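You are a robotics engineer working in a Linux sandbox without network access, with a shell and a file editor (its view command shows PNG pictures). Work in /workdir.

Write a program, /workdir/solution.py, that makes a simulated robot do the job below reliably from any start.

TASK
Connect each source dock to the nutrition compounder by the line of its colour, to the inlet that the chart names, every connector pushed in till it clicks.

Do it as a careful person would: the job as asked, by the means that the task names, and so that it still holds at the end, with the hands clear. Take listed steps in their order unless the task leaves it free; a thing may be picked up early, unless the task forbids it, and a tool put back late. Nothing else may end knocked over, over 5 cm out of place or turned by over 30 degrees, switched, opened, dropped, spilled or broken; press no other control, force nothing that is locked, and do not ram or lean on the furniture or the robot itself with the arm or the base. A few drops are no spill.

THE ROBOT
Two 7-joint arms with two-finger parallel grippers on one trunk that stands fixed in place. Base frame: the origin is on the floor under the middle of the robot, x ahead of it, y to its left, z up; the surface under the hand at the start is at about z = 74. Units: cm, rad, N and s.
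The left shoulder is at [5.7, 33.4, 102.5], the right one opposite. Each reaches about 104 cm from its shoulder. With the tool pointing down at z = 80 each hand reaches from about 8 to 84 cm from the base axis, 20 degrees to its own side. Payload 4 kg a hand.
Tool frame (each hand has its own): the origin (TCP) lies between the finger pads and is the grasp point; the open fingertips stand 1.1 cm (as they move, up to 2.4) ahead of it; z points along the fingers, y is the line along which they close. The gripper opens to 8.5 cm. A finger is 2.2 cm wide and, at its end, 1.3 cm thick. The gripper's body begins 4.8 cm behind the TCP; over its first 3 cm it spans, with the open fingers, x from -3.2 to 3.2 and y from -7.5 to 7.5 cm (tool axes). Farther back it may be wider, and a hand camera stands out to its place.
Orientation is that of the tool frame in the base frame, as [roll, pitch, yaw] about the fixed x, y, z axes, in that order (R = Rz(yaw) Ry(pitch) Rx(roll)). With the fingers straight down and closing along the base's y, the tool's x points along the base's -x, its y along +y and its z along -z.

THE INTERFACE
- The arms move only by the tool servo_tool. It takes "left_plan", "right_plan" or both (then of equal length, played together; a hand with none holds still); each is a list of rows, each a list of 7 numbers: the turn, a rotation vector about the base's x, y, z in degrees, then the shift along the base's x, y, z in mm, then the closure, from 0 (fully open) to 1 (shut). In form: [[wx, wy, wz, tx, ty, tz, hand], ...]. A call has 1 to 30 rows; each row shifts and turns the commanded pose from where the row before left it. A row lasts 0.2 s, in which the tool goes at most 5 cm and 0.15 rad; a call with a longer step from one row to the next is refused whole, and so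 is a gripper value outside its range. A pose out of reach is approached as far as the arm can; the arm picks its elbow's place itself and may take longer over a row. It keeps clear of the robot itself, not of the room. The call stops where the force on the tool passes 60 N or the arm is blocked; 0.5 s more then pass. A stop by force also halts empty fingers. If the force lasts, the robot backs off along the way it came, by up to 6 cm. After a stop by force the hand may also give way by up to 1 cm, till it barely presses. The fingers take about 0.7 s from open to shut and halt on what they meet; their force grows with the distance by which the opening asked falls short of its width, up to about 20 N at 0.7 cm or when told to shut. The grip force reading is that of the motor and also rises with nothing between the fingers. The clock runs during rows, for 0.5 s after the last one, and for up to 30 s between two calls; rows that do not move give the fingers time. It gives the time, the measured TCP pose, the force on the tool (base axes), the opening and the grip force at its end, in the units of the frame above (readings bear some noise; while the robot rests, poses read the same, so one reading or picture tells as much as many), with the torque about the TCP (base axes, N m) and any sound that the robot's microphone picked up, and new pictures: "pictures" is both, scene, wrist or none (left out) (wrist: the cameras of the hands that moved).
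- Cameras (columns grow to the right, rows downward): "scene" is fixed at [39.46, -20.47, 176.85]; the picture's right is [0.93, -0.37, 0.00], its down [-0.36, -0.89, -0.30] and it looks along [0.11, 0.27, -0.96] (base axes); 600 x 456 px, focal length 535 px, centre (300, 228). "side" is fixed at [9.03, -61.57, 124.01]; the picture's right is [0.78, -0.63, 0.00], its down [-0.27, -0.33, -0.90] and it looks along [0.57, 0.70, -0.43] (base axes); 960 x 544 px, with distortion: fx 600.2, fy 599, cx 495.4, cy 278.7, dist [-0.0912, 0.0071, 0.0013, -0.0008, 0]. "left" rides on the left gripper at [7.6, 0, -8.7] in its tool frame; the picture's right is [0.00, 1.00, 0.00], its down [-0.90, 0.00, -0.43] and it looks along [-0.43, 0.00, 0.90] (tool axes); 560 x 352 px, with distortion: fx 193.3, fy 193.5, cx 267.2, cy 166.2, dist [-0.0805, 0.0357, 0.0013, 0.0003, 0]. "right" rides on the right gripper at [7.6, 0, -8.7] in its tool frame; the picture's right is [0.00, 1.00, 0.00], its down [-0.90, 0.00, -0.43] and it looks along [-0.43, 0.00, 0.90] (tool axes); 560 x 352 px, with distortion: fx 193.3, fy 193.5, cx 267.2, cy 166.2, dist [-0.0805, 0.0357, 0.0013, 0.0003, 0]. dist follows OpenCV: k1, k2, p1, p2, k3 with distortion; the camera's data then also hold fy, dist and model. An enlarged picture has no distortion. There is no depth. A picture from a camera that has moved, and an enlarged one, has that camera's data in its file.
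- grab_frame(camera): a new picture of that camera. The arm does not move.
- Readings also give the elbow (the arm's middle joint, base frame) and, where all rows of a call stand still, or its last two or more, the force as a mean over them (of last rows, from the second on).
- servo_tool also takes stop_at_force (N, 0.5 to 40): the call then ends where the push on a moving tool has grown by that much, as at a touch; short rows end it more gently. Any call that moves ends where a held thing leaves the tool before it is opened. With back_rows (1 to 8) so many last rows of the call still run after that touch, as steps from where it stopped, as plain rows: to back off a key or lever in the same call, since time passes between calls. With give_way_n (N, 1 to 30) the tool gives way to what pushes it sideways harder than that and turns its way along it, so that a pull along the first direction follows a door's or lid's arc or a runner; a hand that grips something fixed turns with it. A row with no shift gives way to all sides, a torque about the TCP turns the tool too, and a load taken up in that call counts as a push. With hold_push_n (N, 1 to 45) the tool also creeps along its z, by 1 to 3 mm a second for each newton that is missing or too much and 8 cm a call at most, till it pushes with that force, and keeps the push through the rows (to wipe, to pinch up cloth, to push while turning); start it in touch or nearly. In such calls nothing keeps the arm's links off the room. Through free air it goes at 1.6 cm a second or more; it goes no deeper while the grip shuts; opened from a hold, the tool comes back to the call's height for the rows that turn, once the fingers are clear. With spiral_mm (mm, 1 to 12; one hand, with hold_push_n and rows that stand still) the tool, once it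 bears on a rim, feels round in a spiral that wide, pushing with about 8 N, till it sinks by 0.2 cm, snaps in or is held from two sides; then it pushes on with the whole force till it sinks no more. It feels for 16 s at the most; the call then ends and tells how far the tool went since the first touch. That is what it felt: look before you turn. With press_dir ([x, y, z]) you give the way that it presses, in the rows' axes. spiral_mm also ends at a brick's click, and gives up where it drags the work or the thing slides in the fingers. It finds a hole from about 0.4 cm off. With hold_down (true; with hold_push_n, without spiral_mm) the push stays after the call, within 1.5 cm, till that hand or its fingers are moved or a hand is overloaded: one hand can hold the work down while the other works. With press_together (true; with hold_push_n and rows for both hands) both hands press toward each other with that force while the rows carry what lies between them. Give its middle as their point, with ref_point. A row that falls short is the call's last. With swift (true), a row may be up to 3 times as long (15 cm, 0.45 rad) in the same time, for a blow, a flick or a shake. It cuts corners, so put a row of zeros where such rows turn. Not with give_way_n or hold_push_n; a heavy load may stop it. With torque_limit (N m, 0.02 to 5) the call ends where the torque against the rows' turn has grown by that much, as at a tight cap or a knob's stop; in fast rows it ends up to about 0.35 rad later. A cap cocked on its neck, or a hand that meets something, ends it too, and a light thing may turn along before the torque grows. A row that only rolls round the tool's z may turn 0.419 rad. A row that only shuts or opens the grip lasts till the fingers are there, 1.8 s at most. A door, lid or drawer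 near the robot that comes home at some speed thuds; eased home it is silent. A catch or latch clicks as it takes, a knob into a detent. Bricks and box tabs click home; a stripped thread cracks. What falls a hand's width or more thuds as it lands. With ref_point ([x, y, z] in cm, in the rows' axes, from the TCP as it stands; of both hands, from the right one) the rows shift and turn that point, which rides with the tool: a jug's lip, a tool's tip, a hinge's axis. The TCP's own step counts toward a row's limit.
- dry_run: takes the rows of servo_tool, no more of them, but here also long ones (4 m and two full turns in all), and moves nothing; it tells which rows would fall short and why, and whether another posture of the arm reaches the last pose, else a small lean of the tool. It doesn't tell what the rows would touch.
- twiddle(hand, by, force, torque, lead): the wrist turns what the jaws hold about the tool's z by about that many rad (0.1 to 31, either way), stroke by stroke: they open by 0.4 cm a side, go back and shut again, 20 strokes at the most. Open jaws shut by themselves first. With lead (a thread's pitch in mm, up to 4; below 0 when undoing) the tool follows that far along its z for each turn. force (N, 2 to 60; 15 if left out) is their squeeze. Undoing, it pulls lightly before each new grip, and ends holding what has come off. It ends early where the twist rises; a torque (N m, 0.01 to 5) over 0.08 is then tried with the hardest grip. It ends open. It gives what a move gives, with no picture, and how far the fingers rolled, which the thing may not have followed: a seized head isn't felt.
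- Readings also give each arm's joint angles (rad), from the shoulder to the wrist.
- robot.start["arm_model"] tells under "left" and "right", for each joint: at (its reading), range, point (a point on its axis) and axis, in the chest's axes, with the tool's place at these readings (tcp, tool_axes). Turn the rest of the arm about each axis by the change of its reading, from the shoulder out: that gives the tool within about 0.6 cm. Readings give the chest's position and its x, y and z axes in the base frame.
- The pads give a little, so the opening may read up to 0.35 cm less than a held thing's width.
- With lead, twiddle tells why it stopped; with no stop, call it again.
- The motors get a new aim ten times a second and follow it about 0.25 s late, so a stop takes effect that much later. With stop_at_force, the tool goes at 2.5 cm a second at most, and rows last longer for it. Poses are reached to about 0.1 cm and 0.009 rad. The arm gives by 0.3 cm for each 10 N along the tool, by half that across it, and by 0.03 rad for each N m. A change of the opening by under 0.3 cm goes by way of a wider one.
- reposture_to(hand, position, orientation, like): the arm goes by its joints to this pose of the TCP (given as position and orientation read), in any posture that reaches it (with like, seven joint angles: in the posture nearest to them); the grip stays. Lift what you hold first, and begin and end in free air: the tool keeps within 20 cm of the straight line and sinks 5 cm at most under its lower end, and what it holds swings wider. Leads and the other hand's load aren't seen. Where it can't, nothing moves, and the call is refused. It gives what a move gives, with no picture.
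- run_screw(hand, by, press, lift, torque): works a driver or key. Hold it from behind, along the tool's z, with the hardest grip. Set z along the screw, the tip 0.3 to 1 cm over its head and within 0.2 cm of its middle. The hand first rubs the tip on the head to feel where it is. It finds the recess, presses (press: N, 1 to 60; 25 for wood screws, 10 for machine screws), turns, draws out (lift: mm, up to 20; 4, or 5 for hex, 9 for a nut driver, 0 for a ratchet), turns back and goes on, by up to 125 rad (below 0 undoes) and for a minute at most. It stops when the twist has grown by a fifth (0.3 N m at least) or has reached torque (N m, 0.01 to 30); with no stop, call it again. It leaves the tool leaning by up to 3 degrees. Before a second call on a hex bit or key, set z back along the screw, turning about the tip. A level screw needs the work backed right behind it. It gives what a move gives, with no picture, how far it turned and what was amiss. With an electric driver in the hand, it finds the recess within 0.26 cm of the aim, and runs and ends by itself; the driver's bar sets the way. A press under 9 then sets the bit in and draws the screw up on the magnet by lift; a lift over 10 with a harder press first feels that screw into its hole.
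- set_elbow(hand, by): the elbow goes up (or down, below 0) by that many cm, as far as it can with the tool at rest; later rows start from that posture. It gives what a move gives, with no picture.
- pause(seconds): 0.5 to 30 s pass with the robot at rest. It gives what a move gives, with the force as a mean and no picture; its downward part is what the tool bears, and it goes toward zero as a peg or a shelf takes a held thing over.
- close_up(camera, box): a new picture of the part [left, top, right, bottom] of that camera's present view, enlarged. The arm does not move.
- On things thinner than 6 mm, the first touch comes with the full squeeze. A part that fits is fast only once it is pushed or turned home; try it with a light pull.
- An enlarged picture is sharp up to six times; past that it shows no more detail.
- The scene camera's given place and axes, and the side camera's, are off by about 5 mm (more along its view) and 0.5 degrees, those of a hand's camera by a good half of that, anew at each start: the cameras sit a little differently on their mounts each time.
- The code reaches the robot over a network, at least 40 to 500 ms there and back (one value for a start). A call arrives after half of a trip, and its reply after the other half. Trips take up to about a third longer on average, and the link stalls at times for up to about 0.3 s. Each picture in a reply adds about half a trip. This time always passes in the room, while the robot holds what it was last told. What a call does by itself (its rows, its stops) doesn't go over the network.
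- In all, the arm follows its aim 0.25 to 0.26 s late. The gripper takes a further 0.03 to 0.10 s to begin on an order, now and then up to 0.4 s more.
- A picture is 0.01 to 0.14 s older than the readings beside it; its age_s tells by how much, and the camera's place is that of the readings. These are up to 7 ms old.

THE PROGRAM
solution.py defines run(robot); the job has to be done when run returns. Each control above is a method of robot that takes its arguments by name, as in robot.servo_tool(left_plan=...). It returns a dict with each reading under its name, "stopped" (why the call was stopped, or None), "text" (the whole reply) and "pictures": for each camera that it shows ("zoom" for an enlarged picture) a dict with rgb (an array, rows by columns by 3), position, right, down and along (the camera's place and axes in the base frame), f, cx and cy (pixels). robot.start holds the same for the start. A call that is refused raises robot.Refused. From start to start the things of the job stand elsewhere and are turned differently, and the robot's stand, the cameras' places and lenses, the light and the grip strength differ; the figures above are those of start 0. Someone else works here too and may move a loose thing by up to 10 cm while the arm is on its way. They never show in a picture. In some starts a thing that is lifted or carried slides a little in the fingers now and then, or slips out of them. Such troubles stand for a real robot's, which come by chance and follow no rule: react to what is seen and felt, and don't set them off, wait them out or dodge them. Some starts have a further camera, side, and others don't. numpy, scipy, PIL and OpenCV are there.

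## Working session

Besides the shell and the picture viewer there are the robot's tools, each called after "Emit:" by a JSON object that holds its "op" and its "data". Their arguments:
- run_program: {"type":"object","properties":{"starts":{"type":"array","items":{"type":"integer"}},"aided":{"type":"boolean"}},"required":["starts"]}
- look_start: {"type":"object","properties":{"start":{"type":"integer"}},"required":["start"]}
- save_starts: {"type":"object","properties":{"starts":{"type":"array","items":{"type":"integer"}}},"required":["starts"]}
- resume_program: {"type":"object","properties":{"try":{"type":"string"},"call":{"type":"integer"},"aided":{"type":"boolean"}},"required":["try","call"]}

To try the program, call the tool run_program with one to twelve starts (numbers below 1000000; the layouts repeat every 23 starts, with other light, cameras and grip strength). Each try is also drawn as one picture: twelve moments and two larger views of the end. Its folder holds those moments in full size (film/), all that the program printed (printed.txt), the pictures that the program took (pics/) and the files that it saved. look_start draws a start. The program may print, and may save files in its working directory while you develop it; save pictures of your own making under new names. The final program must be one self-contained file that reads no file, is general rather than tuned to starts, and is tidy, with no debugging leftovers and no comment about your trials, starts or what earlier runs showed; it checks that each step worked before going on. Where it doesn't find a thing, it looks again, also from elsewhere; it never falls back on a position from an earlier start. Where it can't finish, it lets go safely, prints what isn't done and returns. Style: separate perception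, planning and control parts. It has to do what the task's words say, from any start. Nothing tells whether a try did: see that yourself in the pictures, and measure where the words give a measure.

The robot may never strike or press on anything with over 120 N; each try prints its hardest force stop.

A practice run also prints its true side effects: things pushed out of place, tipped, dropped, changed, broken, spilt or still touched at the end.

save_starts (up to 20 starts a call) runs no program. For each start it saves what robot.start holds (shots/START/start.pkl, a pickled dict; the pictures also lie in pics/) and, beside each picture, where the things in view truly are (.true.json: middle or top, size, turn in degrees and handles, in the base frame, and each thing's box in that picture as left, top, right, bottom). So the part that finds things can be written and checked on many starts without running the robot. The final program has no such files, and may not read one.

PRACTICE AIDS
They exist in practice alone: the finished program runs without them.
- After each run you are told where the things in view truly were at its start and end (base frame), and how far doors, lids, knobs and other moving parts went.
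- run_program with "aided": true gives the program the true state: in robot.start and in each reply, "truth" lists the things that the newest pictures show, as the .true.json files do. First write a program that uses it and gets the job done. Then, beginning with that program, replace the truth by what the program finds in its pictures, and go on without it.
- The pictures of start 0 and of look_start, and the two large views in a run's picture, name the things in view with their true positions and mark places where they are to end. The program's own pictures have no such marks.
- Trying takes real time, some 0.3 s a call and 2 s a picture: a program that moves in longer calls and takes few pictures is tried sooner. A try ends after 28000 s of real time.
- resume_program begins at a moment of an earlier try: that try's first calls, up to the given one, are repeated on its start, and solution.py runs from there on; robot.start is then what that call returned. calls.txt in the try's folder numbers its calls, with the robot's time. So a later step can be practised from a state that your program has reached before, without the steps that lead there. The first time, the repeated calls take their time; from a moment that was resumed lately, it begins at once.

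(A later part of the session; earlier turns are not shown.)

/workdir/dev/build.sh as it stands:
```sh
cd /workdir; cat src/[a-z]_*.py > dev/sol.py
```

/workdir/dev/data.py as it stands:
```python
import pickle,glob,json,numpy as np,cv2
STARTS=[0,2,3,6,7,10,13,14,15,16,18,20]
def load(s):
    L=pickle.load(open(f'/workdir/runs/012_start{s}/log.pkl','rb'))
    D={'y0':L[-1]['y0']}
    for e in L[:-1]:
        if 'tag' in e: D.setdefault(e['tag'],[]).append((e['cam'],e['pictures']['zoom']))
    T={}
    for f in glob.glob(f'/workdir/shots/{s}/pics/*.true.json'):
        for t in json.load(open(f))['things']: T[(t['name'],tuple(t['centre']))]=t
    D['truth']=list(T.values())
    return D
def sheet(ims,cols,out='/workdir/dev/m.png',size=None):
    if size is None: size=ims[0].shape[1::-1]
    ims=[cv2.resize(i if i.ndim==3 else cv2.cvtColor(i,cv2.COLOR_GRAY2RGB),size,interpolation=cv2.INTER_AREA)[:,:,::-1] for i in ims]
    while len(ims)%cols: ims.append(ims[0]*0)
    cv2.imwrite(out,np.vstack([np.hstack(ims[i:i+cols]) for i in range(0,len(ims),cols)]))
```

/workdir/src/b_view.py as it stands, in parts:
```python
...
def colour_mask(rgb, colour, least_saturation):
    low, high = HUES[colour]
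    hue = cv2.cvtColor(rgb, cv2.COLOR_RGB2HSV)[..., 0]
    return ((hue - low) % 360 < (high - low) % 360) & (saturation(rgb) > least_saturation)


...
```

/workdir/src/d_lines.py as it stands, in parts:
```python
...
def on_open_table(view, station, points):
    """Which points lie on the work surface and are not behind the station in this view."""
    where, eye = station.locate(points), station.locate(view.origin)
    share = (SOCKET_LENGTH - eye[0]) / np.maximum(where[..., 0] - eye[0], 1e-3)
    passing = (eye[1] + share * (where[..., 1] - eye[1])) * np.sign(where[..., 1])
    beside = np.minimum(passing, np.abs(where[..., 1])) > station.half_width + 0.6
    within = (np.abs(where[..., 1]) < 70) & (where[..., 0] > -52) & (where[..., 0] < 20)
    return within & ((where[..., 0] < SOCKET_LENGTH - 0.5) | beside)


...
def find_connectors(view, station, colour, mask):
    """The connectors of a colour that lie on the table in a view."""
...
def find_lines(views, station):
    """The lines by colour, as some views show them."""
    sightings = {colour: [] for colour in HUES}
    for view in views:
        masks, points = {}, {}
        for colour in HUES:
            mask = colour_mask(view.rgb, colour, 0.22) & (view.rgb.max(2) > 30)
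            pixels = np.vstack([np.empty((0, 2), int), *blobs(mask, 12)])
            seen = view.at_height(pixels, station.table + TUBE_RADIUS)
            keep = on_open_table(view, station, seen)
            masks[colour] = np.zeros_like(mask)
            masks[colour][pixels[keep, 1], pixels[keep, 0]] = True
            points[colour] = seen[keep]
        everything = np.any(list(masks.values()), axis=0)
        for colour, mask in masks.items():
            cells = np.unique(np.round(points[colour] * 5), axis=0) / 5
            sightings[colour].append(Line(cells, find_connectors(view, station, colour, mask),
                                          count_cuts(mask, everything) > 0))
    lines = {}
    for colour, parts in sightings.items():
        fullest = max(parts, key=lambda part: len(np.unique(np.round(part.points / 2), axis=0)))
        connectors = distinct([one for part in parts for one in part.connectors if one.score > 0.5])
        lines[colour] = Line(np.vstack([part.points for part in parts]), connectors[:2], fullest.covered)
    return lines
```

```bash
cd /workdir; cat dev/xlib.py dev/kin.py dev/t1.py solution.py; ls runs/004_start0 runs/005_start0 runs/012_start0 shots | head -80; cat runs/004_start0/calls.txt | head -50
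```

```text
import numpy as np, os, time, pickle, sys
from scipy.spatial.transform import Rotation as Rot

DOWN = np.diag([-1.0, 1.0, -1.0])
def ori(tilt, yaw=0, roll=0):
    return (Rot.from_euler('z', yaw, degrees=True) * Rot.from_euler('x', roll, degrees=True) * Rot.from_euler('y', -tilt, degrees=True)).as_matrix() @ DOWN

class R:
    def __init__(s, robot):
        s.r = robot; s.last = robot.start; s.grip = {'left': 0, 'right': 0}; s.log=[]
    def pose(s, h):
        return np.array(s.last[h + '_position']), Rot.from_euler('xyz', s.last[h + '_orientation']).as_matrix()
    def show(s,h,tag=''):
        o=s.last
        extra=[l for l in o['text'].split('\n') if not l.startswith(('left_','right_','chest','time','left joints','right joints'))]
        print(tag,h,o[h+'_position'],'F',o[h+'_ft_force'],'T',o[h+'_torque'],'open',o[h+'_opening'],o[h+'_grasp_force'],'stop',o['stopped'],'t',o['time'],extra, [k for k in o if not k.startswith(('left','right','chest','time','text','stopped','truth','pictures'))])
    def rows(s,h,rows,**kw):
        s.last = s.r.servo_tool(**{h + '_plan': [list(map(float, r)) for r in rows]}, **kw); s.show(h,'rows'); s.log.append(s.last); return s.last
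    def move(s, h, p, Rm=None, grip=None, step=4.0, **kw):
        p0, R0 = s.pose(h)
        if Rm is None: Rm = R0
        if grip is not None: s.grip[h] = grip
        w = Rot.from_matrix(Rm @ R0.T).as_rotvec(); d = np.array(p) - p0
        n = int(max(1, np.ceil(np.linalg.norm(d) / step), np.ceil(np.linalg.norm(w) / 0.12)))
        rows = [[*np.degrees(w / n), *(d * 10 / n), s.grip[h]]] * n
        s.last = s.r.servo_tool(**{h + '_plan': [list(map(float, r)) for r in rows]}, **kw)
        s.log.append(s.last)
        p1, R1 = s.pose(h)
        s.show(h,'move'); print('      err', np.round(p1 - p, 2), np.round(np.degrees(Rot.from_matrix(R1 @ Rm.T).as_rotvec()), 2), 'q', s.last[h + '_joint angles'])
        return s.last
    def close(s,h,g,**kw):
        s.grip[h]=g
        return s.rows(h,[[0,0,0,0,0,0,g]],**kw)
    def zoom(s, cam, P, mag=6, pic=None):
        if cam in ('left','right'):
            p,Rm=s.pose(cam); pic=dict(f=193.3,cx=267.2,cy=166.2,rgb=np.zeros((352,560)))
            pic.update(position=p+Rm@[7.6,0,-8.7],right=Rm[:,1],down=Rm@[-.902,0,-.4315],along=Rm@[-.4315,0,.902])
        else: pic=s.r.start['pictures'][cam]
        v = np.array(P) - pic['position']
        u = pic['cx'] + pic['f'] * (v @ pic['right']) / (v @ pic['along']); w = pic['cy'] + pic['f'] * (v @ pic['down']) / (v @ pic['along'])
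        H, W = pic['rgb'].shape[:2]
        u=np.clip(u,W/mag/2,W-W/mag/2); w=np.clip(w,H/mag/2,H-H/mag/2)
        box = [int(u - W / mag / 2), int(w - H / mag / 2), int(u + W / mag / 2), int(w + H / mag / 2)]
        z = s.r.close_up(camera=cam, box=box)
        z['cam']=cam; z['reading']={k:v for k,v in s.last.items() if k!='pictures'}; s.log.append(z)
        return z
    def truth(s,c):
        t=s.r.grab_frame(camera='scene').get('truth',[])
        for x in t:
            if x['name'].startswith(c): print('   ',x)
        return t
    def save(s): pickle.dump(s.log,open('log.pkl','wb'))
import numpy as np, pickle
from scipy.spatial.transform import Rotation as Rot
from scipy.optimize import least_squares
from xlib import ori
S=pickle.load(open('/workdir/shots/0/start.pkl','rb'))
def fk(h,q,pts=False):
    m=S['arm_model'][h]; R=np.eye(3); t=np.zeros(3); P=[]
    for a,p,d in zip(m['axis'],m['point'],np.array(q)-m['at']):
        a=np.array(a);p=np.array(p); P.append(R@p+t+S['chest position'])
        r=Rot.from_rotvec(a/np.linalg.norm(a)*d).as_matrix(); t=t+R@(p-r@p); R=R@r
    out=R@m['tcp']+t+S['chest position'], R@np.array(m['tool_axes']).T
    return (*out,P) if pts else out
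NOM=np.array([-0.26,0.8,-0.8,1.7,1.0,1.1,1.3])
def ik(h,p,O,like=NOM,w=(1,1,1,1,1,1,1)):
    rg=np.array(S['arm_model'][h]['range'])
    def res(q):
        pp,RR=fk(h,q)
        return np.r_[(pp-p)*10,Rot.from_matrix(RR@O.T).as_rotvec()*200,(q-like)*np.array(w)]
    r=least_squares(res,like,bounds=(rg[:,0],rg[:,1]))
    return r.x,np.abs(r.fun[:6]).max()/10
if __name__=='__main__':
    np.set_printoptions(precision=2,suppress=True,linewidth=150)
    for p,o in [((27,6,76.4),(0,90)),((27,54,76.4),(0,90)),((27,26,76.4),(0,90)),((45,-35,76.4),(0,90)),((45,-20,76.4),(0,90)),((45,-20,76.4),(0,-90)),((69,-12,81),(18,0)),((69,-17,81),(18,0)),((69,35,81),(18,0)),((44,60,76.4),(18,0)),((44,60,76.4),(18,-30)),((44,45,76.4),(18,-30)),((44,20,76.4),(18,-30)),((44,0,76.4),(18,-30)),((50,30,76.4),(18,140)),((35,40,105),(25,20)),((45,40,112),(0,90)),((45,10,112),(0,90)),((45,40,112),(25,0)),((45,10,112),(25,0))]:
        q,e=ik('left',np.array(p),ori(*o)); print(p,o,q,round(e,2),'elbow',fk('left',q,1)[2][3])
from data import *; from sol import *; import time
np.set_printoptions(precision=2,suppress=True,linewidth=170)
off={'yellow':25.5,'red':17,'green':-17,'blue':-25.5,0:6.6,1:2.2,2:-2.2,3:-6.6}
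ims=[]
for s in STARTS:
    D=load(s); y0=D['y0']; rng=np.random.default_rng(s)
    rough=Station({c:np.array([71,y0+off[c],79])+rng.normal(0,.7,3) for c in HUES})
    V=[View(p,h) for h,p in D['cal']]
    n=[''.join(str(k)[0] for k in find_sockets(v,rough)) for v in V]
    t=time.time(); r=measure_station(V,rough); print(s,' '.join(n),'%.1fs'%(time.time()-t))
    if r:
        st,m=r; E=np.array([st.sockets[k]-[71.05,y0+off[k],79] for k in off]); print('    mean',E.mean(0),'max',np.abs(E).max(0),'yaw %.2f'%st.yaw,*[np.r_[v[:3],np.degrees(v[3:])] for v in m.values()])
        N=inlet_numerals(V,st); ims+=[(n.reshape(22,22)*1200+128).clip(0,255).astype('u1') for n in N]
        for h,p in D['chart']:
            v=View(p,h,m[h]); rgb=v.sample(Plane(st.point(22,0,17),-st.left,-UP,(32,20),14).points); L=chart_labels(rgb)
            sh=[row_numeral(rgb,l) for l in L.values()] if L else [None]*4
            ims+=[(n.reshape(22,22)*1200+128).clip(0,255).astype('u1') if n is not None else np.zeros((22,22),'u1') for n in sh]
            if all(x is not None for x in sh): K=np.sort(np.array(sh)@N.T,1); print('   ',read_chart(v,st,N),K[:,-1].min().round(2),(K[:,-1]-K[:,-2]).min().round(2))
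            else: print('    FAIL',L is None)
        pickle.dump((st.sockets,m),open(f'cal{s}.pkl','wb'))
sheet(ims,24,size=(44,44))
import sys; sys.path.insert(0,'/workdir/dev')
from xlib3 import *
def run(robot):
    r=M(robot)
    b={t['name']:t['centre'][1] for t in robot.start['truth'] if 'bottle' in t['name']}
    y0=[b[k]-v for k,v in {'glucose bottle':17,'saline bottle':-17,'amino acid bottle':25.5,'sterile water bottle':-25.5}.items() if k in b][0]
    sg={'left':1,'right':-1}
    park=lambda h: r.repo(h,[36,sg[h]*42,110],ori(15,10*sg[h]))
    for h in sg: park(h)
    for h in sg:
        for x in (0,240): r.box(h,[x,0,x+320,200],'survey')
    for h,s in sg.items():
        o=ori(50); r.repo(h,np.array([43,y0+s*4,108])-o@CAM,o); r.zoom(h,[94,y0,90],2.5); r.tag('chart')
        for cam,(t,y,ro) in [([47,10,88],(52,0,0)),([48,21,88],(52,-20,0)),([48,2,87],(62,18,0)),([47,10,89],(55,0,25)),([47,10,88],(55,0,-22))]:
            o=ori(t,y*s,ro*s); p=np.array([cam[0],y0+s*cam[1],cam[2]])-o@CAM
            r.go(h,p,o); print(h,'q',r.last[h+'_joint angles'])
            r.zoom(h,[71,y0+s*9.5,79.5],1.75); r.tag('cal')
        o=ori(50); r.go(h,np.array([43,y0+s*10,106])-o@CAM,o)
        park(h)
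    r.log.append({'tag':'y0','y0':y0})
    r.save()
runs/004_start0:
calls.txt
film
film.png
log.pkl
pics
printed.txt
solution.py

runs/005_start0:
calls.txt
film
film.png
log.pkl
pics
printed.txt
solution.py

runs/012_start0:
calls.txt
film
film.png
log.pkl
pics
printed.txt
solution.py

shots:
0
1
10
11
12
13
14
15
16
17
18
19
2
20
21
22
3
4
5
6
7
8
9
1 3.6 s servo_tool
2 6.2 s servo_tool
3 6.7 s close_up
4 7.2 s close_up
5 9.2 s servo_tool
6 9.7 s close_up
7 10.2 s close_up
8 12.8 s servo_tool
9 13.3 s close_up
10 13.8 s close_up
11 16.8 s servo_tool
12 17.3 s close_up
13 17.8 s close_up
14 20.5 s servo_tool
15 21.0 s close_up
16 21.6 s close_up
17 24.0 s servo_tool
18 24.5 s close_up
19 24.9 s close_up
20 26.8 s servo_tool
21 27.2 s close_up
22 30.8 s servo_tool
23 31.8 s servo_tool
24 32.1 s close_up
25 33.7 s servo_tool
26 34.1 s close_up
27 34.6 s close_up
28 36.0 s servo_tool
29 36.7 s grab_frame
30 37.1 s close_up
31 37.6 s close_up
32 40.1 s servo_tool
33 40.8 s grab_frame
34 42.3 s servo_tool
35 43.0 s grab_frame
36 43.5 s close_up
37 44.0 s close_up
38 46.6 s servo_tool
39 46.9 s close_up
40 48.1 s servo_tool
41 49.2 s servo_tool
42 50.2 s servo_tool
43 51.2 s servo_tool
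44 52.2 s servo_tool
45 53.2 s servo_tool
46 53.5 s close_up
47 54.1 s grab_frame
```

View /workdir/start0/pics/000_scene.png

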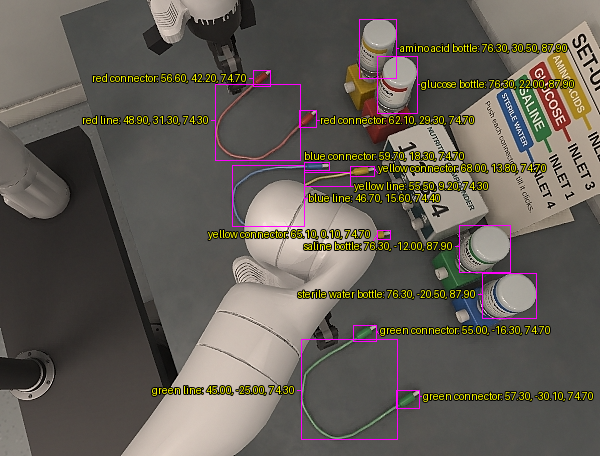

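View /workdir/start0/pics/000_side.png

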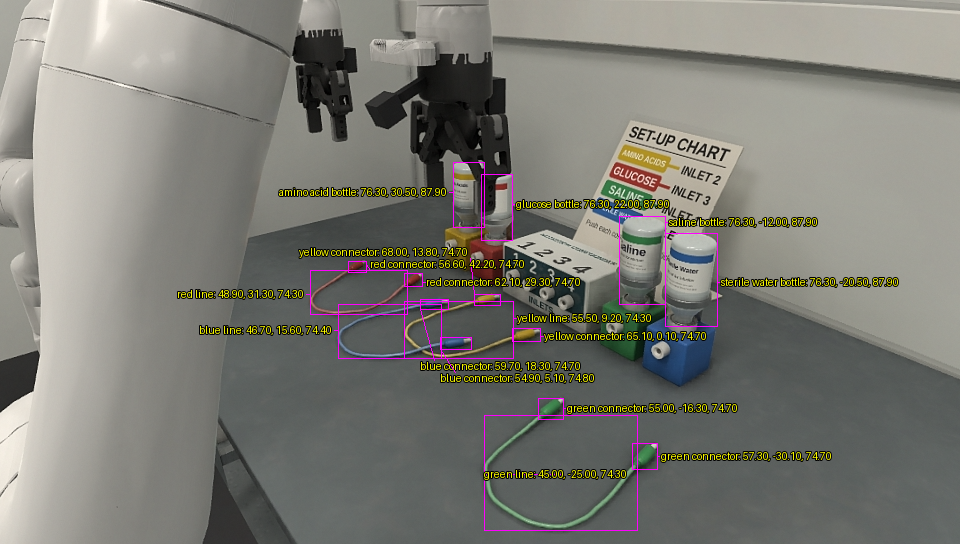

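```bash
cd /workdir; cat runs/005_start0/solution.py; echo -------; cat runs/008_start0/solution.py; echo ------; cat runs/011_start13/solution.py; cat dev/xlib2.py
```

```text
import sys; sys.path.insert(0,'/workdir/dev')
from xlib import *
def run(robot):
    r = R(robot)
    T=robot.start['truth']
    b={t['name']:t['centre'][1] for t in T if 'bottle' in t['name']}
    y0=b['glucose bottle']-17 if 'glucose bottle' in b else b['saline bottle']+17
    S={'yellow':(y0+25.5,y0+2.2),'red':(y0+17,y0-2.2),'green':(y0-17,y0+6.6),'blue':(y0-25.5,y0-6.6)}
    park={'left':[40,50,100],'right':[40,-50,100]}
    for h in park: r.move(h,park[h],ori(25))
    first=True
    for col in ['red','yellow','green','blue']:
        for k in range(2):
            T=robot.grab_frame(camera='scene')['truth']
            cs=[t for t in T if t['name']==col+' connector' and t['centre'][2]<77.5]
            print(col,[(t['centre'],t['yaw']+90,t['tilt']) for t in T if 'connector' in t['name']])
            if k==0:
                mid=np.mean([t['centre'][1] for t in cs]); sg=np.sign(np.mean(S[col])-mid)
                t=max(cs,key=lambda t:sg*t['centre'][1]); ys=max(S[col],key=lambda y:sg*y); other=[y for y in S[col] if y!=ys][0]
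            else:
                t=cs[0]; ys=other
            c=np.array(t['centre']); yaw=(t['yaw']+90+180)%360-180
            h='left' if c[1]+ys-0.3*yaw>0 else 'right'
            a=np.array([np.cos(np.radians(yaw)),np.sin(np.radians(yaw)),0])
            O=ori(25,yaw); g=c+a*(0.95-2.35)+[0,0,2.0]
            r.move(h,g-O[:,2]*4+[0,0,10],O,grip=0.68)
            r.move(h,g-O[:,2]*4,O,pictures='wrist')
            r.move(h,g,O,stop_at_force=4)
            r.close(h,1.0)
            p,_=r.pose(h); dz=p[2]-c[2]
            r.move(h,p+[-2,0,10],O)
            O=ori(25)
            r.move(h,[60,ys,89],O)
            r.move(h,[66.5,ys,79+dz],O,pictures='both')
            r.truth(col)
            r.move(h,[66.5,ys,79+dz],O)
            if first:
                for i in range(10):
                    r.rows(h,[[0,0,0,15 if i==0 else 2,0,0,1]]+[[0,0,0,0,0,0,1]]*2)
                r.truth(col)
                for i in range(8):
                    r.rows(h,[[0,0,0,-1.5,0,0,1]]+[[0,0,0,0,0,0,1]]*2)
                r.truth(col)
            else:
                r.rows(h,[[0,0,0,2,0,0,1]]*20,stop_at_force=18)
                r.rows(h,[[0,0,0,-3,0,0,1]]+[[0,0,0,0,0,0,1]]*2)
            r.close(h,0.68)
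            p,_=r.pose(h)
            r.move(h,p-O[:,2]*4,O,pictures='wrist')
            r.zoom(h,[70,ys,79],4)
            r.truth(col)
            r.move(h,p+[-8,0,14],O)
            r.move(h,park[h],O)
            first=False
    r.truth('')
    r.save()
-------
import sys; sys.path.insert(0,'/workdir/dev')
from xlib import *
def run(robot):
    r = R(robot); h='right'
    r.move('left',[45,45,104])
    cam=robot.start['pictures']['side']['position']
    for k,(P,g) in enumerate([([50,-20,98],0.68),([50,-20,98],0.68),([50,-20,98],0.0),([50,-20,98],0.83)]):
        P=np.array(P,float); d=P+[0,0,8]-cam; d/=np.linalg.norm(d)
        z=np.array([0,0,-1.]); z-=d*(d@z); z/=np.linalg.norm(z)
        O=np.column_stack([np.cross(d,z),d,z]) if k==0 else np.column_stack([-d,np.cross(z,-d),z])
        r.move(h,P,O,grip=g); r.close(h,g)
        r.zoom('side',P-z*9,1.7)
    r.save()
------
import sys; sys.path.insert(0,'/workdir/dev')
from xlib3 import *
def run(robot):
    r=M(robot)
    b={t['name']:t['centre'][1] for t in robot.start['truth'] if 'bottle' in t['name']}
    y0=b['glucose bottle']-17 if 'glucose bottle' in b else b['saline bottle']+17
    sg={'left':1,'right':-1}
    park=lambda h: r.repo(h,[36,sg[h]*52,104],ori(15,40*sg[h]))
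    for h in sg: park(h)
    spot={'red':15,'green':-15,'yellow':42,'blue':-42}
    for col,H in [('green',3),('red',12),('yellow',6),('blue',22)]:
        cs=r.T(col); c=np.array([x['centre'] for x in cs]); v=c[0]-c[1]; yaw=(np.degrees(np.arctan2(v[1],v[0]))+180)%180-90
        a=np.array([np.cos(np.radians(yaw)),np.sin(np.radians(yaw)),0]); g=c.mean(0)-17.3*a; g[2]=76.35
        s=np.sign(spot[col]); h='left' if s>0 else 'right'; O=ori(0,yaw+90*s)
        if not r.repo(h,g+[0,0,22],O): continue
        r.go(h,g+[0,0,3],O,grip=.5,pictures='wrist'); r.go(h,g-[0,0,.3],O,stop_at_force=4); r.grip[h]=1; r.step(h,[0,0,0]); r.show(h,col); print(r.last[h+'_joint angles'])
        r.go(h,g+[0,0,H],O,step=2); r.T(col)
        O=ori(0,90*s); p=np.array([31,y0+spot[col],76.8])
        r.go(h,p+[10,0,H],O,step=3); r.T(col); r.show(h,col)
        r.go(h,p+[6,0,3],O,step=2); r.T(col)
        r.go(h,p,O,step=2); r.grip[h]=.5; r.step(h,[0,0,0]); print(r.last[h+'_joint angles']); r.go(h,p+[3,0,20],O); r.T('')
        park(h)
    r.T('')
from xlib import *
class C(R):
    "tracks the commanded pose"
    def __init__(s,robot):
        R.__init__(s,robot); s.cmd={h:s.pose(h) for h in ('left','right')}
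    def step(s,h,d,w=(0,0,0),n=1,still=0,**kw):
        d=np.array(d,float); w=np.array(w,float)
        rows=[[*np.degrees(w/n),*(d*10/n),s.grip[h]]]*n+[[0,0,0,0,0,0,s.grip[h]]]*still
        s.last=s.r.servo_tool(**{h+'_plan':[list(map(float,r)) for r in rows]},**kw)
        p,Rm=s.cmd[h]; s.cmd[h]=(p+d,Rot.from_rotvec(w).as_matrix()@Rm)
        if s.last['stopped']: s.cmd[h]=s.pose(h)
        return s.last
    def go(s,h,p,O,grip=None,step=4,**kw):
        if grip is not None: s.grip[h]=grip
        p0,R0=s.cmd[h]; w=Rot.from_matrix(O@R0.T).as_rotvec(); d=np.array(p)-p0
        n=int(max(1,np.ceil(np.linalg.norm(d)/step),np.ceil(np.linalg.norm(w)/.12)))
        return s.step(h,d,w,n,**kw)
    def err(s,h,p,O):
        p1,R1=s.pose(h); return p1-p, Rot.from_matrix(R1@O.T).as_rotvec()
```

```bash
cd /workdir; cat dev/table.py; cd dev; python table.py 2>&1 | head -60
```

```text
import pickle,numpy as np,cv2
out=[]
for s in [0,7,19,20,22,15]:
    p=pickle.load(open(f'shots/{s}/start.pkl','rb'))['pictures']['scene']
    X,Y=np.meshgrid(np.arange(115,10,-.25),np.arange(80,-80,-.25),indexing='ij')
    V=np.stack([X,Y,X*0+74],-1)-p['position']
    u=p['cx']+p['f']*(V@p['right'])/(V@p['along']); v=p['cy']+p['f']*(V@p['down'])/(V@p['along'])
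    im=cv2.remap(p['rgb'],u.astype('f4'),v.astype('f4'),1)[:,:,::-1].copy()
    for x in range(20,115,10): cv2.line(im,(0,int((115-x)*4)),(20,int((115-x)*4)),(0,255,255)); cv2.putText(im,str(x),(22,int((115-x)*4)+4),0,.4,(0,255,255))
    for y in range(-70,80,10): cv2.putText(im,str(y),(int((80-y)*4)-8,12),0,.35,(0,255,255)); cv2.line(im,(int((80-y)*4),14),(int((80-y)*4),24),(0,255,255))
    out.append(im)
cv2.imwrite('dev/m2.png',np.vstack([np.hstack(out[:3]),np.hstack(out[3:])]))
Traceback (most recent call last):
  File "/workdir/dev/table.py", line 4, in <module>
    p=pickle.load(open(f'shots/{s}/start.pkl','rb'))['pictures']['scene']
                  ~~~~^^^^^^^^^^^^^^^^^^^^^^^^^^^^^
FileNotFoundError: [Errno 2] No such file or directory: 'shots/0/start.pkl'
```

View /workdir/runs/011_start13/film.png

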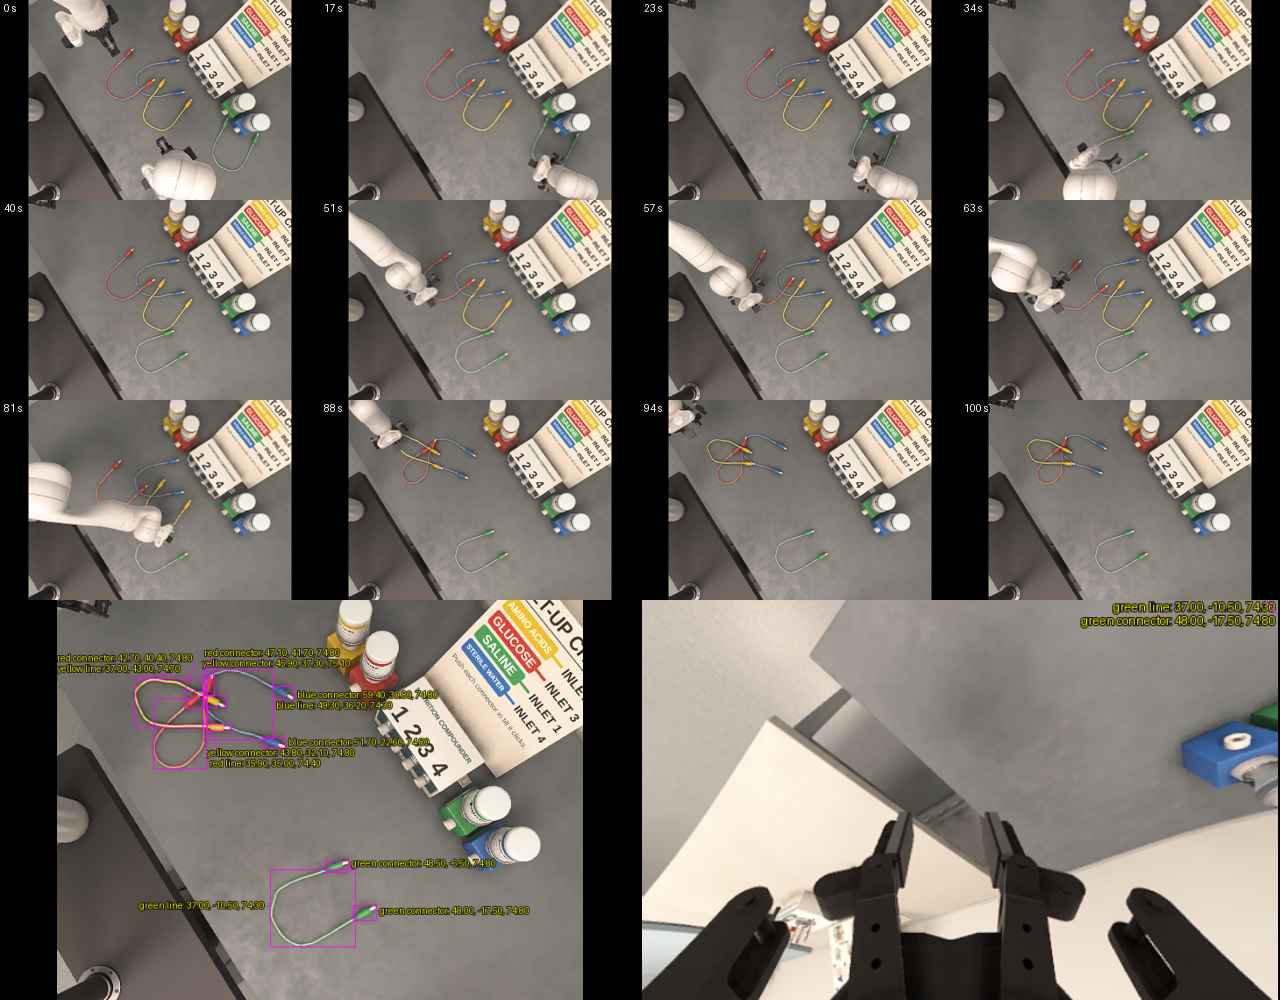

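```bash
cd /workdir; python - <<'E'
import re
s=open('src/d_lines.py').read()
s=s.replace("station.half_width + 0.6","station.half_width + 1.2").replace("SOCKET_LENGTH - 0.5) | beside","SOCKET_LENGTH - 1.0) | beside")
s=s.replace("mask = colour_mask(view.rgb, colour, 0.22) &","mask = colour_mask(view.rgb, colour, 0.11) &")
s=s.replace("find_connectors(view, station, colour, mask),","find_connectors(view, station, colour, mask & colour_mask(view.rgb, colour, 0.25)),")
open('src/d_lines.py','w').write(s)
E
sh dev/build.sh; cd dev; python t6.py
```

```text
0 8.8s 8 r0.1/0/1.5 r0.2/-1/1.5 y0.1/2/1.5 y0.4/2/1.4 g0.1/1/1.3 g0.1/-0/1.3 b0.2/2/1.5 b0.3/-1/1.4
2 10.0s 8 r0.1/0/1.5 r0.4/0/1.4 y0.1/-0/1.5 y0.1/4/1.5 g0.0/0/1.3 g0.0/0/1.3 b0.2/-1/1.5 b0.1/-1/1.5
3 6.8s 8 r0.4/-0/1.5 r0.1/-0/1.4 y0.5/1/1.5 y0.1/-0/1.5 g0.1/0/1.3 g0.6/-3/1.2 b0.2/-1/1.5 b0.2/1/1.5
6 7.4s 8 r0.1/-0/1.5 r0.3/-3/1.4 y0.5/-0/1.5 y0.4/-2/1.5 g0.2/0/1.5 g0.1/1/1.3 b0.1/-1/1.5 b0.7/2/1.4
7 9.4s 8 r0.0/2/1.5 r0.3/0/1.4 y0.1/-2/1.5 y0.1/-1/1.4 g0.0/-1/1.3 g0.1/-0/1.3 b0.3/1/1.5 b0.2/2/1.5
10 7.4s 8 r0.1/-0/1.4 r0.3/0/1.4 y0.3/1/1.4 y0.4/-0/1.4 g0.1/-2/1.4 g0.0/0/1.3 b0.2/-1/1.5 b0.1/-1/1.5
13 7.3s 8 r0.3/-0/1.5 r0.4/2/1.4 y0.2/4/1.5 y0.4/0/1.4 g0.1/-0/1.3 g0.2/-2/1.1 b0.2/-1/1.5 b0.2/-1/1.5
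14 6.8s 8 r0.2/3/1.5 r0.1/0/1.4 y0.3/0/1.5 y0.2/-2/1.5 g0.2/-2/1.4 g0.2/-0/1.3 b0.2/-0/1.5 b0.3/-1/1.5
15 7.6s 8 r0.2/1/1.5 r0.3/1/1.5 y0.4/-0/1.5 y0.3/2/1.4 g0.2/0/1.4 g0.2/1/1.3 b0.4/1/1.5 b0.3/0/1.4
16 10.7s 8 r0.4/-4/1.5 r0.7/-2/1.4 y0.4/0/1.5 y0.3/-1/1.4 g0.4/-1/1.3 g1.2/180/1.3 b0.4/-1/1.5 b0.4/-1/1.5
18 7.9s 8 r0.4/-2/1.5 r0.4/0/1.4 y0.5/1/1.4 y0.4/-0/1.4 g0.2/-1/1.4 g0.1/-1/1.4 b0.2/-2/1.5 b0.6/-2/1.2
20 7.7s 8 r0.3/1/1.5 r0.4/1/1.4 y0.1/1/1.5 y0.4/4/1.4 g0.0/-0/1.4 g0.1/-1/1.3 b0.1/0/1.5 b0.1/0/1.5
```

View /workdir/dev/m.png

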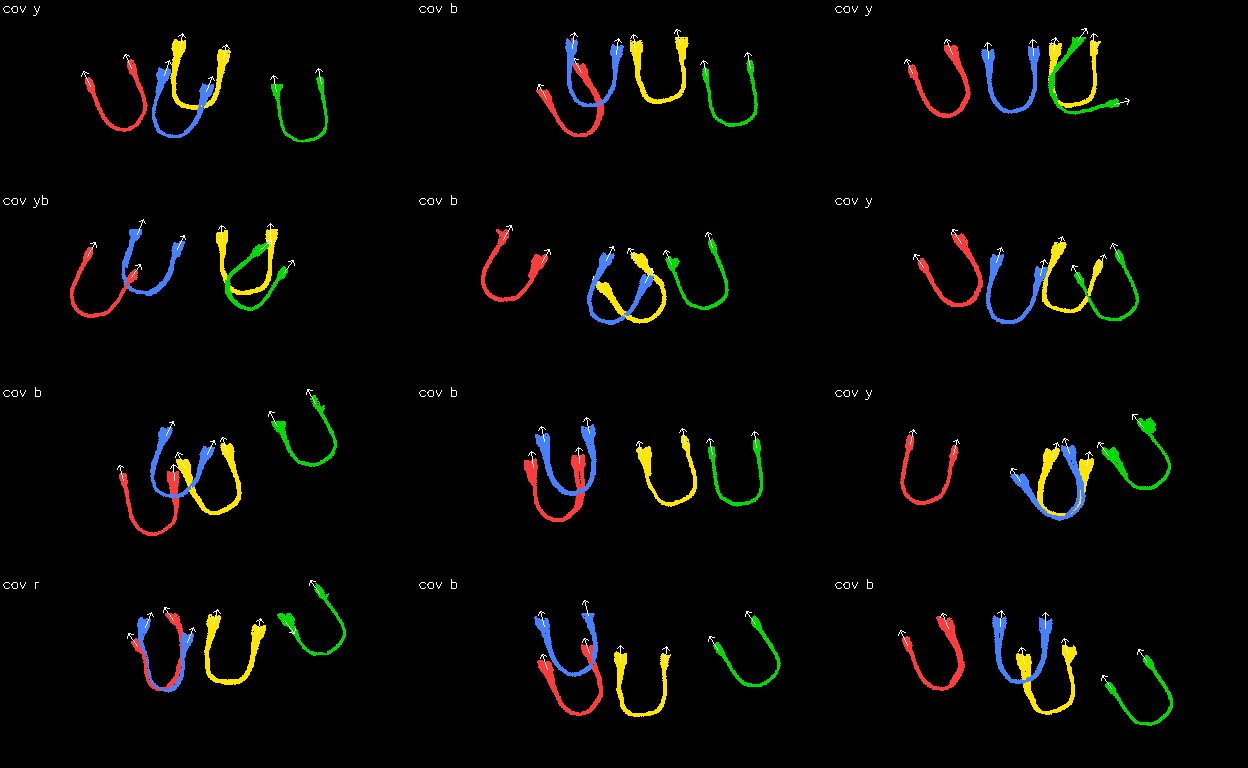

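```bash
cd /workdir/dev; python - <<'E'
import pickle,numpy as np
from data import sheet
L=pickle.load(open('../runs/004_start0/log.pkl','rb'))
ims=[]
for i,e in enumerate(L):
    if 'cam' in e and i>=20:
        p=e['pictures']['zoom']; print(i,e['cam'],p['f'],e['reading'].get('left_position'),e['reading'].get('left_orientation'),e['reading'].get('left_opening')); ims.append(p['rgb'])
sheet(ims[:12],3,size=(480,300))
E
```

```text
20 left 758.2 [58.89, 27.95, 81.34] [3.138, 0.433, -2.739] 2.95
23 left 1133.2 [60.65, 28.66, 76.69] [-3.14, 0.438, -2.739] 2.95
25 left 1133.2 [60.68, 28.65, 76.7] [-3.14, 0.438, -2.739] 1.46
26 side 3555.8 [60.68, 28.65, 76.7] [-3.14, 0.438, -2.739] 1.46
28 left 1133.2 [60.76, 28.74, 83.71] [-3.138, 0.431, -2.74] 1.46
29 side 3552.2 [60.76, 28.74, 83.71] [-3.138, 0.431, -2.74] 1.46
32 left 950.2 [66.51, 2.9, 80.93] [-3.142, 0.44, -3.141] 1.46
33 side 3566.4 [66.51, 2.9, 80.93] [-3.142, 0.44, -3.141] 1.46
35 side 3566.4 [68.07, 2.82, 80.95] [-3.14, 0.433, 3.136] 1.46
42 side 3566.4 [68.67, 2.77, 80.95] [3.142, 0.421, 3.136] 1.46
```

View /workdir/dev/m.png

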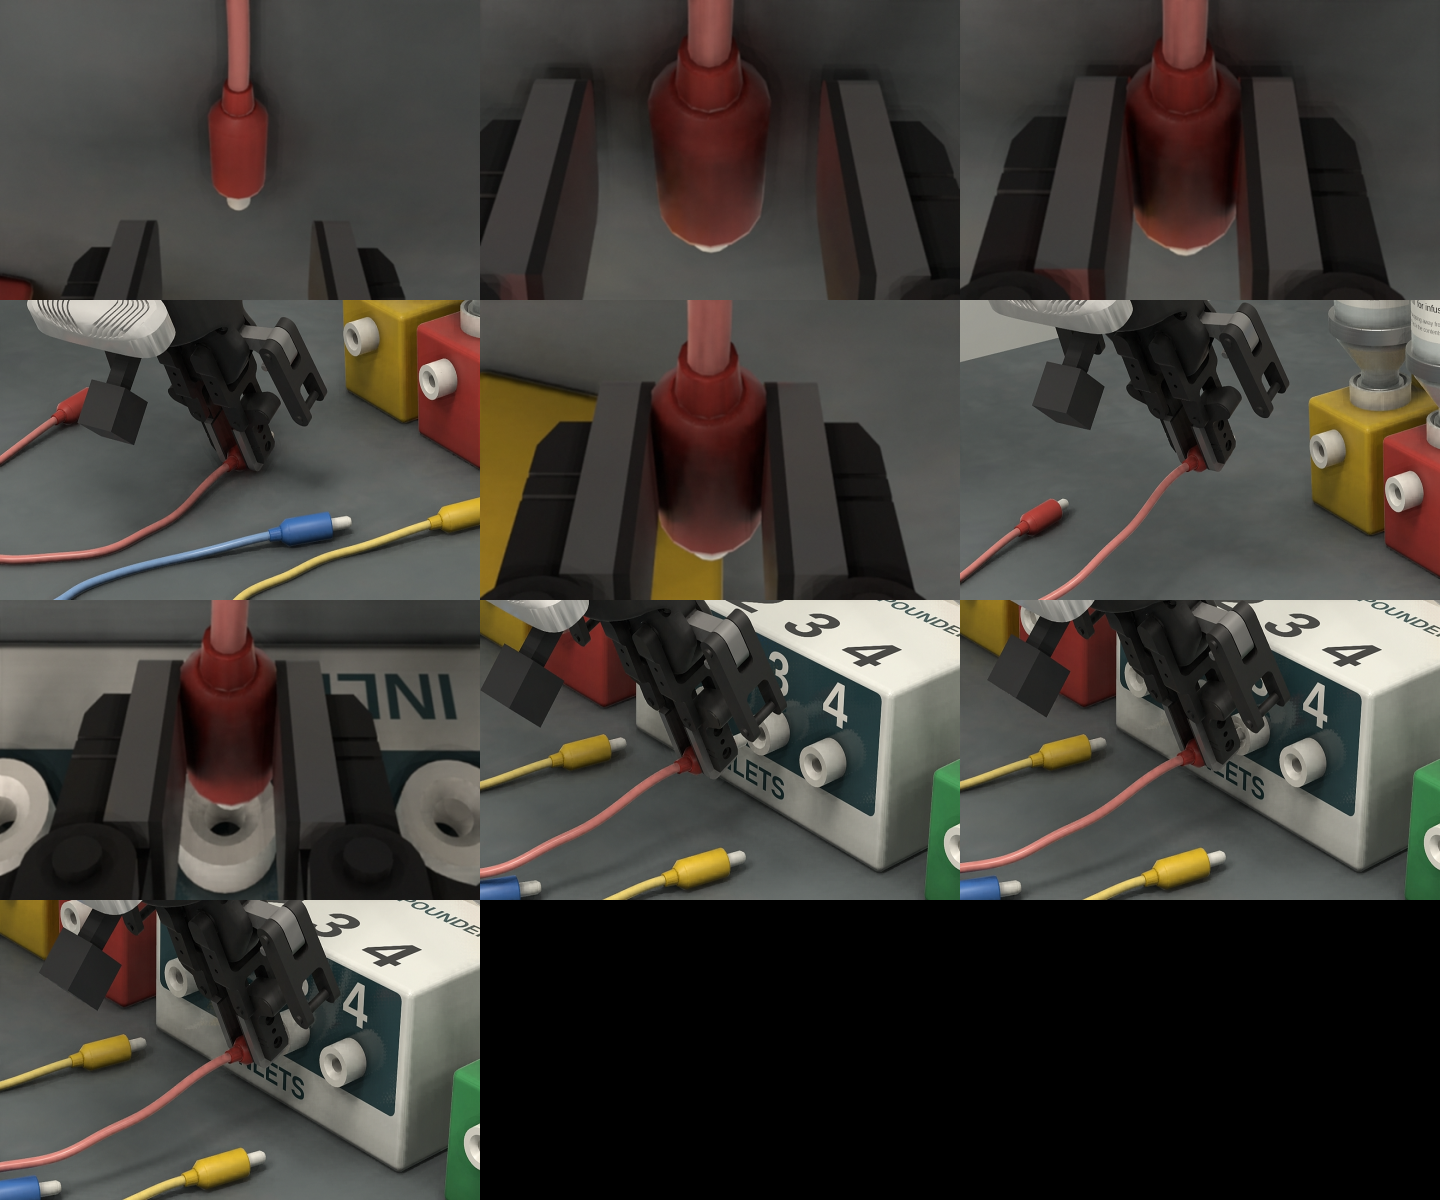

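```bash
cd /workdir; cat runs/007_start0/solution.py; cut -c1-200 runs/007_start0/printed.txt | head -70; grep -n "stop" runs/011_start13/printed.txt | cut -c1-200 | head
```

```text
import sys; sys.path.insert(0,'/workdir/dev')
from xlib import *
def run(robot):
    r = R(robot); h='left'; r.grip[h]=1
    r.zoom(h,[69,30.5,79],6)
    for i in range(14):
        r.rows(h,[[0,0,0,15 if i==0 else 1.5,0,0,1]]+[[0,0,0,0,0,0,1]]*2)
        print('     ',[(t['centre'],t['yaw'],t['tilt']) for t in r.last.get('truth',[]) if t['name']=='yellow connector'])
        if i%2==1: r.zoom(h,[70,30.5,79],6)
rows left [67.77, 30.48, 80.92] F [-3.5, 1.3, 1.0] T [0.0, 0.01, 0.04] open 1.47 20.2 stop None t 109.7 [] []
      [([69.2, 30.5, 78.9], -90.0, 93), ([66.3, 2.3, 74.8], -141.0, 90)]
rows left [67.79, 30.47, 80.96] F [-5.2, -0.1, 0.3] T [0.01, 0.03, 0.03] open 1.47 20.1 stop None t 111.1 [] []
      [([69.3, 30.5, 78.9], -90.0, 93), ([66.3, 2.3, 74.8], -141.0, 90)]
rows left [68.01, 30.5, 80.96] F [-4.3, -0.1, 1.7] T [0.03, 0.05, 0.06] open 1.47 20.5 stop None t 113.0 [] []
      [([69.5, 30.5, 78.9], -90.0, 93), ([66.3, 2.4, 74.8], -140.0, 90)]
rows left [68.04, 30.5, 80.96] F [-3.9, 0.6, 0.5] T [0.01, 0.03, 0.04] open 1.47 20.0 stop None t 114.4 [] []
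      [([69.5, 30.5, 78.9], -90.0, 93), ([66.3, 2.4, 74.8], -140.0, 90)]
rows left [68.14, 30.5, 80.8] F [-5.5, 0.0, 1.0] T [0.03, 0.1, 0.03] open 1.47 19.7 stop None t 116.3 [] []
      [([69.6, 30.5, 78.8], -90.0, 96), ([66.3, 2.4, 74.8], -140.0, 90)]
rows left [68.16, 30.49, 80.75] F [-6.7, 0.5, 1.3] T [0.02, 0.14, 0.05] open 1.47 19.9 stop None t 117.7 [] []
      [([69.6, 30.5, 78.7], -90.0, 97), ([66.3, 2.4, 74.8], -140.0, 90)]
rows left [68.19, 30.49, 80.72] F [-10.3, -0.4, 0.3] T [0.01, 0.18, 0.01] open 1.47 19.7 stop None t 119.6 [] []
      [([69.6, 30.5, 78.7], -90.0, 98), ([66.3, 2.4, 74.8], -140.0, 90)]
rows left [68.26, 30.48, 80.63] F [-10.8, 0.4, 0.0] T [0.01, 0.22, 0.08] open 1.47 20.3 stop None t 121.1 [] []
      [([69.7, 30.5, 78.6], -90.0, 100), ([66.3, 2.4, 74.8], -140.0, 90)]
rows left [68.37, 30.49, 80.66] F [-11.6, 1.9, 0.7] T [0.07, 0.26, 0.05] open 1.47 19.5 stop None t 123.0 [] []
      [([69.7, 30.5, 78.6], -89.0, 102), ([66.4, 2.4, 74.8], -140.0, 90)]
rows left [68.49, 30.49, 80.64] F [-11.8, 1.1, -0.7] T [0.02, 0.29, 0.05] open 1.47 19.8 stop None t 124.4 [] []
      [([69.7, 30.5, 78.5], -89.0, 103), ([66.4, 2.4, 74.8], -140.0, 90)]
rows left [68.55, 30.49, 80.6] F [-14.2, 0.7, 0.1] T [0.02, 0.34, 0.03] open 1.47 19.5 stop None t 126.4 [] []
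      [([69.7, 30.5, 78.5], -90.0, 105), ([66.4, 2.5, 74.8], -140.0, 90)]
rows left [68.64, 30.47, 80.52] F [-15.8, 0.9, 0.4] T [0.03, 0.37, 0.04] open 1.47 20.1 stop None t 127.8 [] []
      [([69.8, 30.5, 78.4], -89.0, 107), ([66.4, 2.5, 74.8], -140.0, 90)]
rows left [68.67, 30.45, 80.51] F [-17.4, 1.5, 0.4] T [0.0, 0.37, 0.0] open 1.47 19.3 stop None t 129.7 [] []
      [([69.8, 30.5, 78.4], -89.0, 107), ([66.4, 2.5, 74.8], -140.0, 90)]
rows left [68.72, 30.47, 80.49] F [-18.8, 1.5, 0.9] T [0.05, 0.39, 0.01] open 1.47 19.6 stop None t 131.1 [] []
      [([69.8, 30.5, 78.4], -89.0, 108), ([66.4, 2.5, 74.8], -140.0, 90)]
5:green right [59.08, -30.92, 76.4] F [-1.0, 0.1, 7.7] T [0.03, 0.09, 0.01] open 0.42 25.8 stop None t 21.8 [] []
9:green right [41.0, -9.88, 79.72] F [-0.2, 0.6, -0.2] T [-0.03, 0.07, -0.01] open 0.42 26.4 stop None t 26.3 [] []
16:red left [36.19, 23.13, 76.42] F [-3.2, 0.1, 9.1] T [0.09, 0.08, 0.04] open 0.43 25.9 stop None t 51.3 [] []
20:red left [41.17, 20.04, 88.75] F [-0.4, -0.3, -0.8] T [0.0, -0.04, 0.03] open 0.43 25.5 stop None t 55.0 [] []
27:yellow left [43.75, -0.2, 76.44] F [-0.3, -0.7, 5.8] T [0.01, 0.05, -0.02] open 0.45 25.3 stop None t 80.4 [] []
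31:yellow left [41.16, 46.94, 82.95] F [0.9, -0.4, -0.8] T [0.0, 0.04, -0.01] open 0.45 26.1 stop None t 86.2 [] []
```

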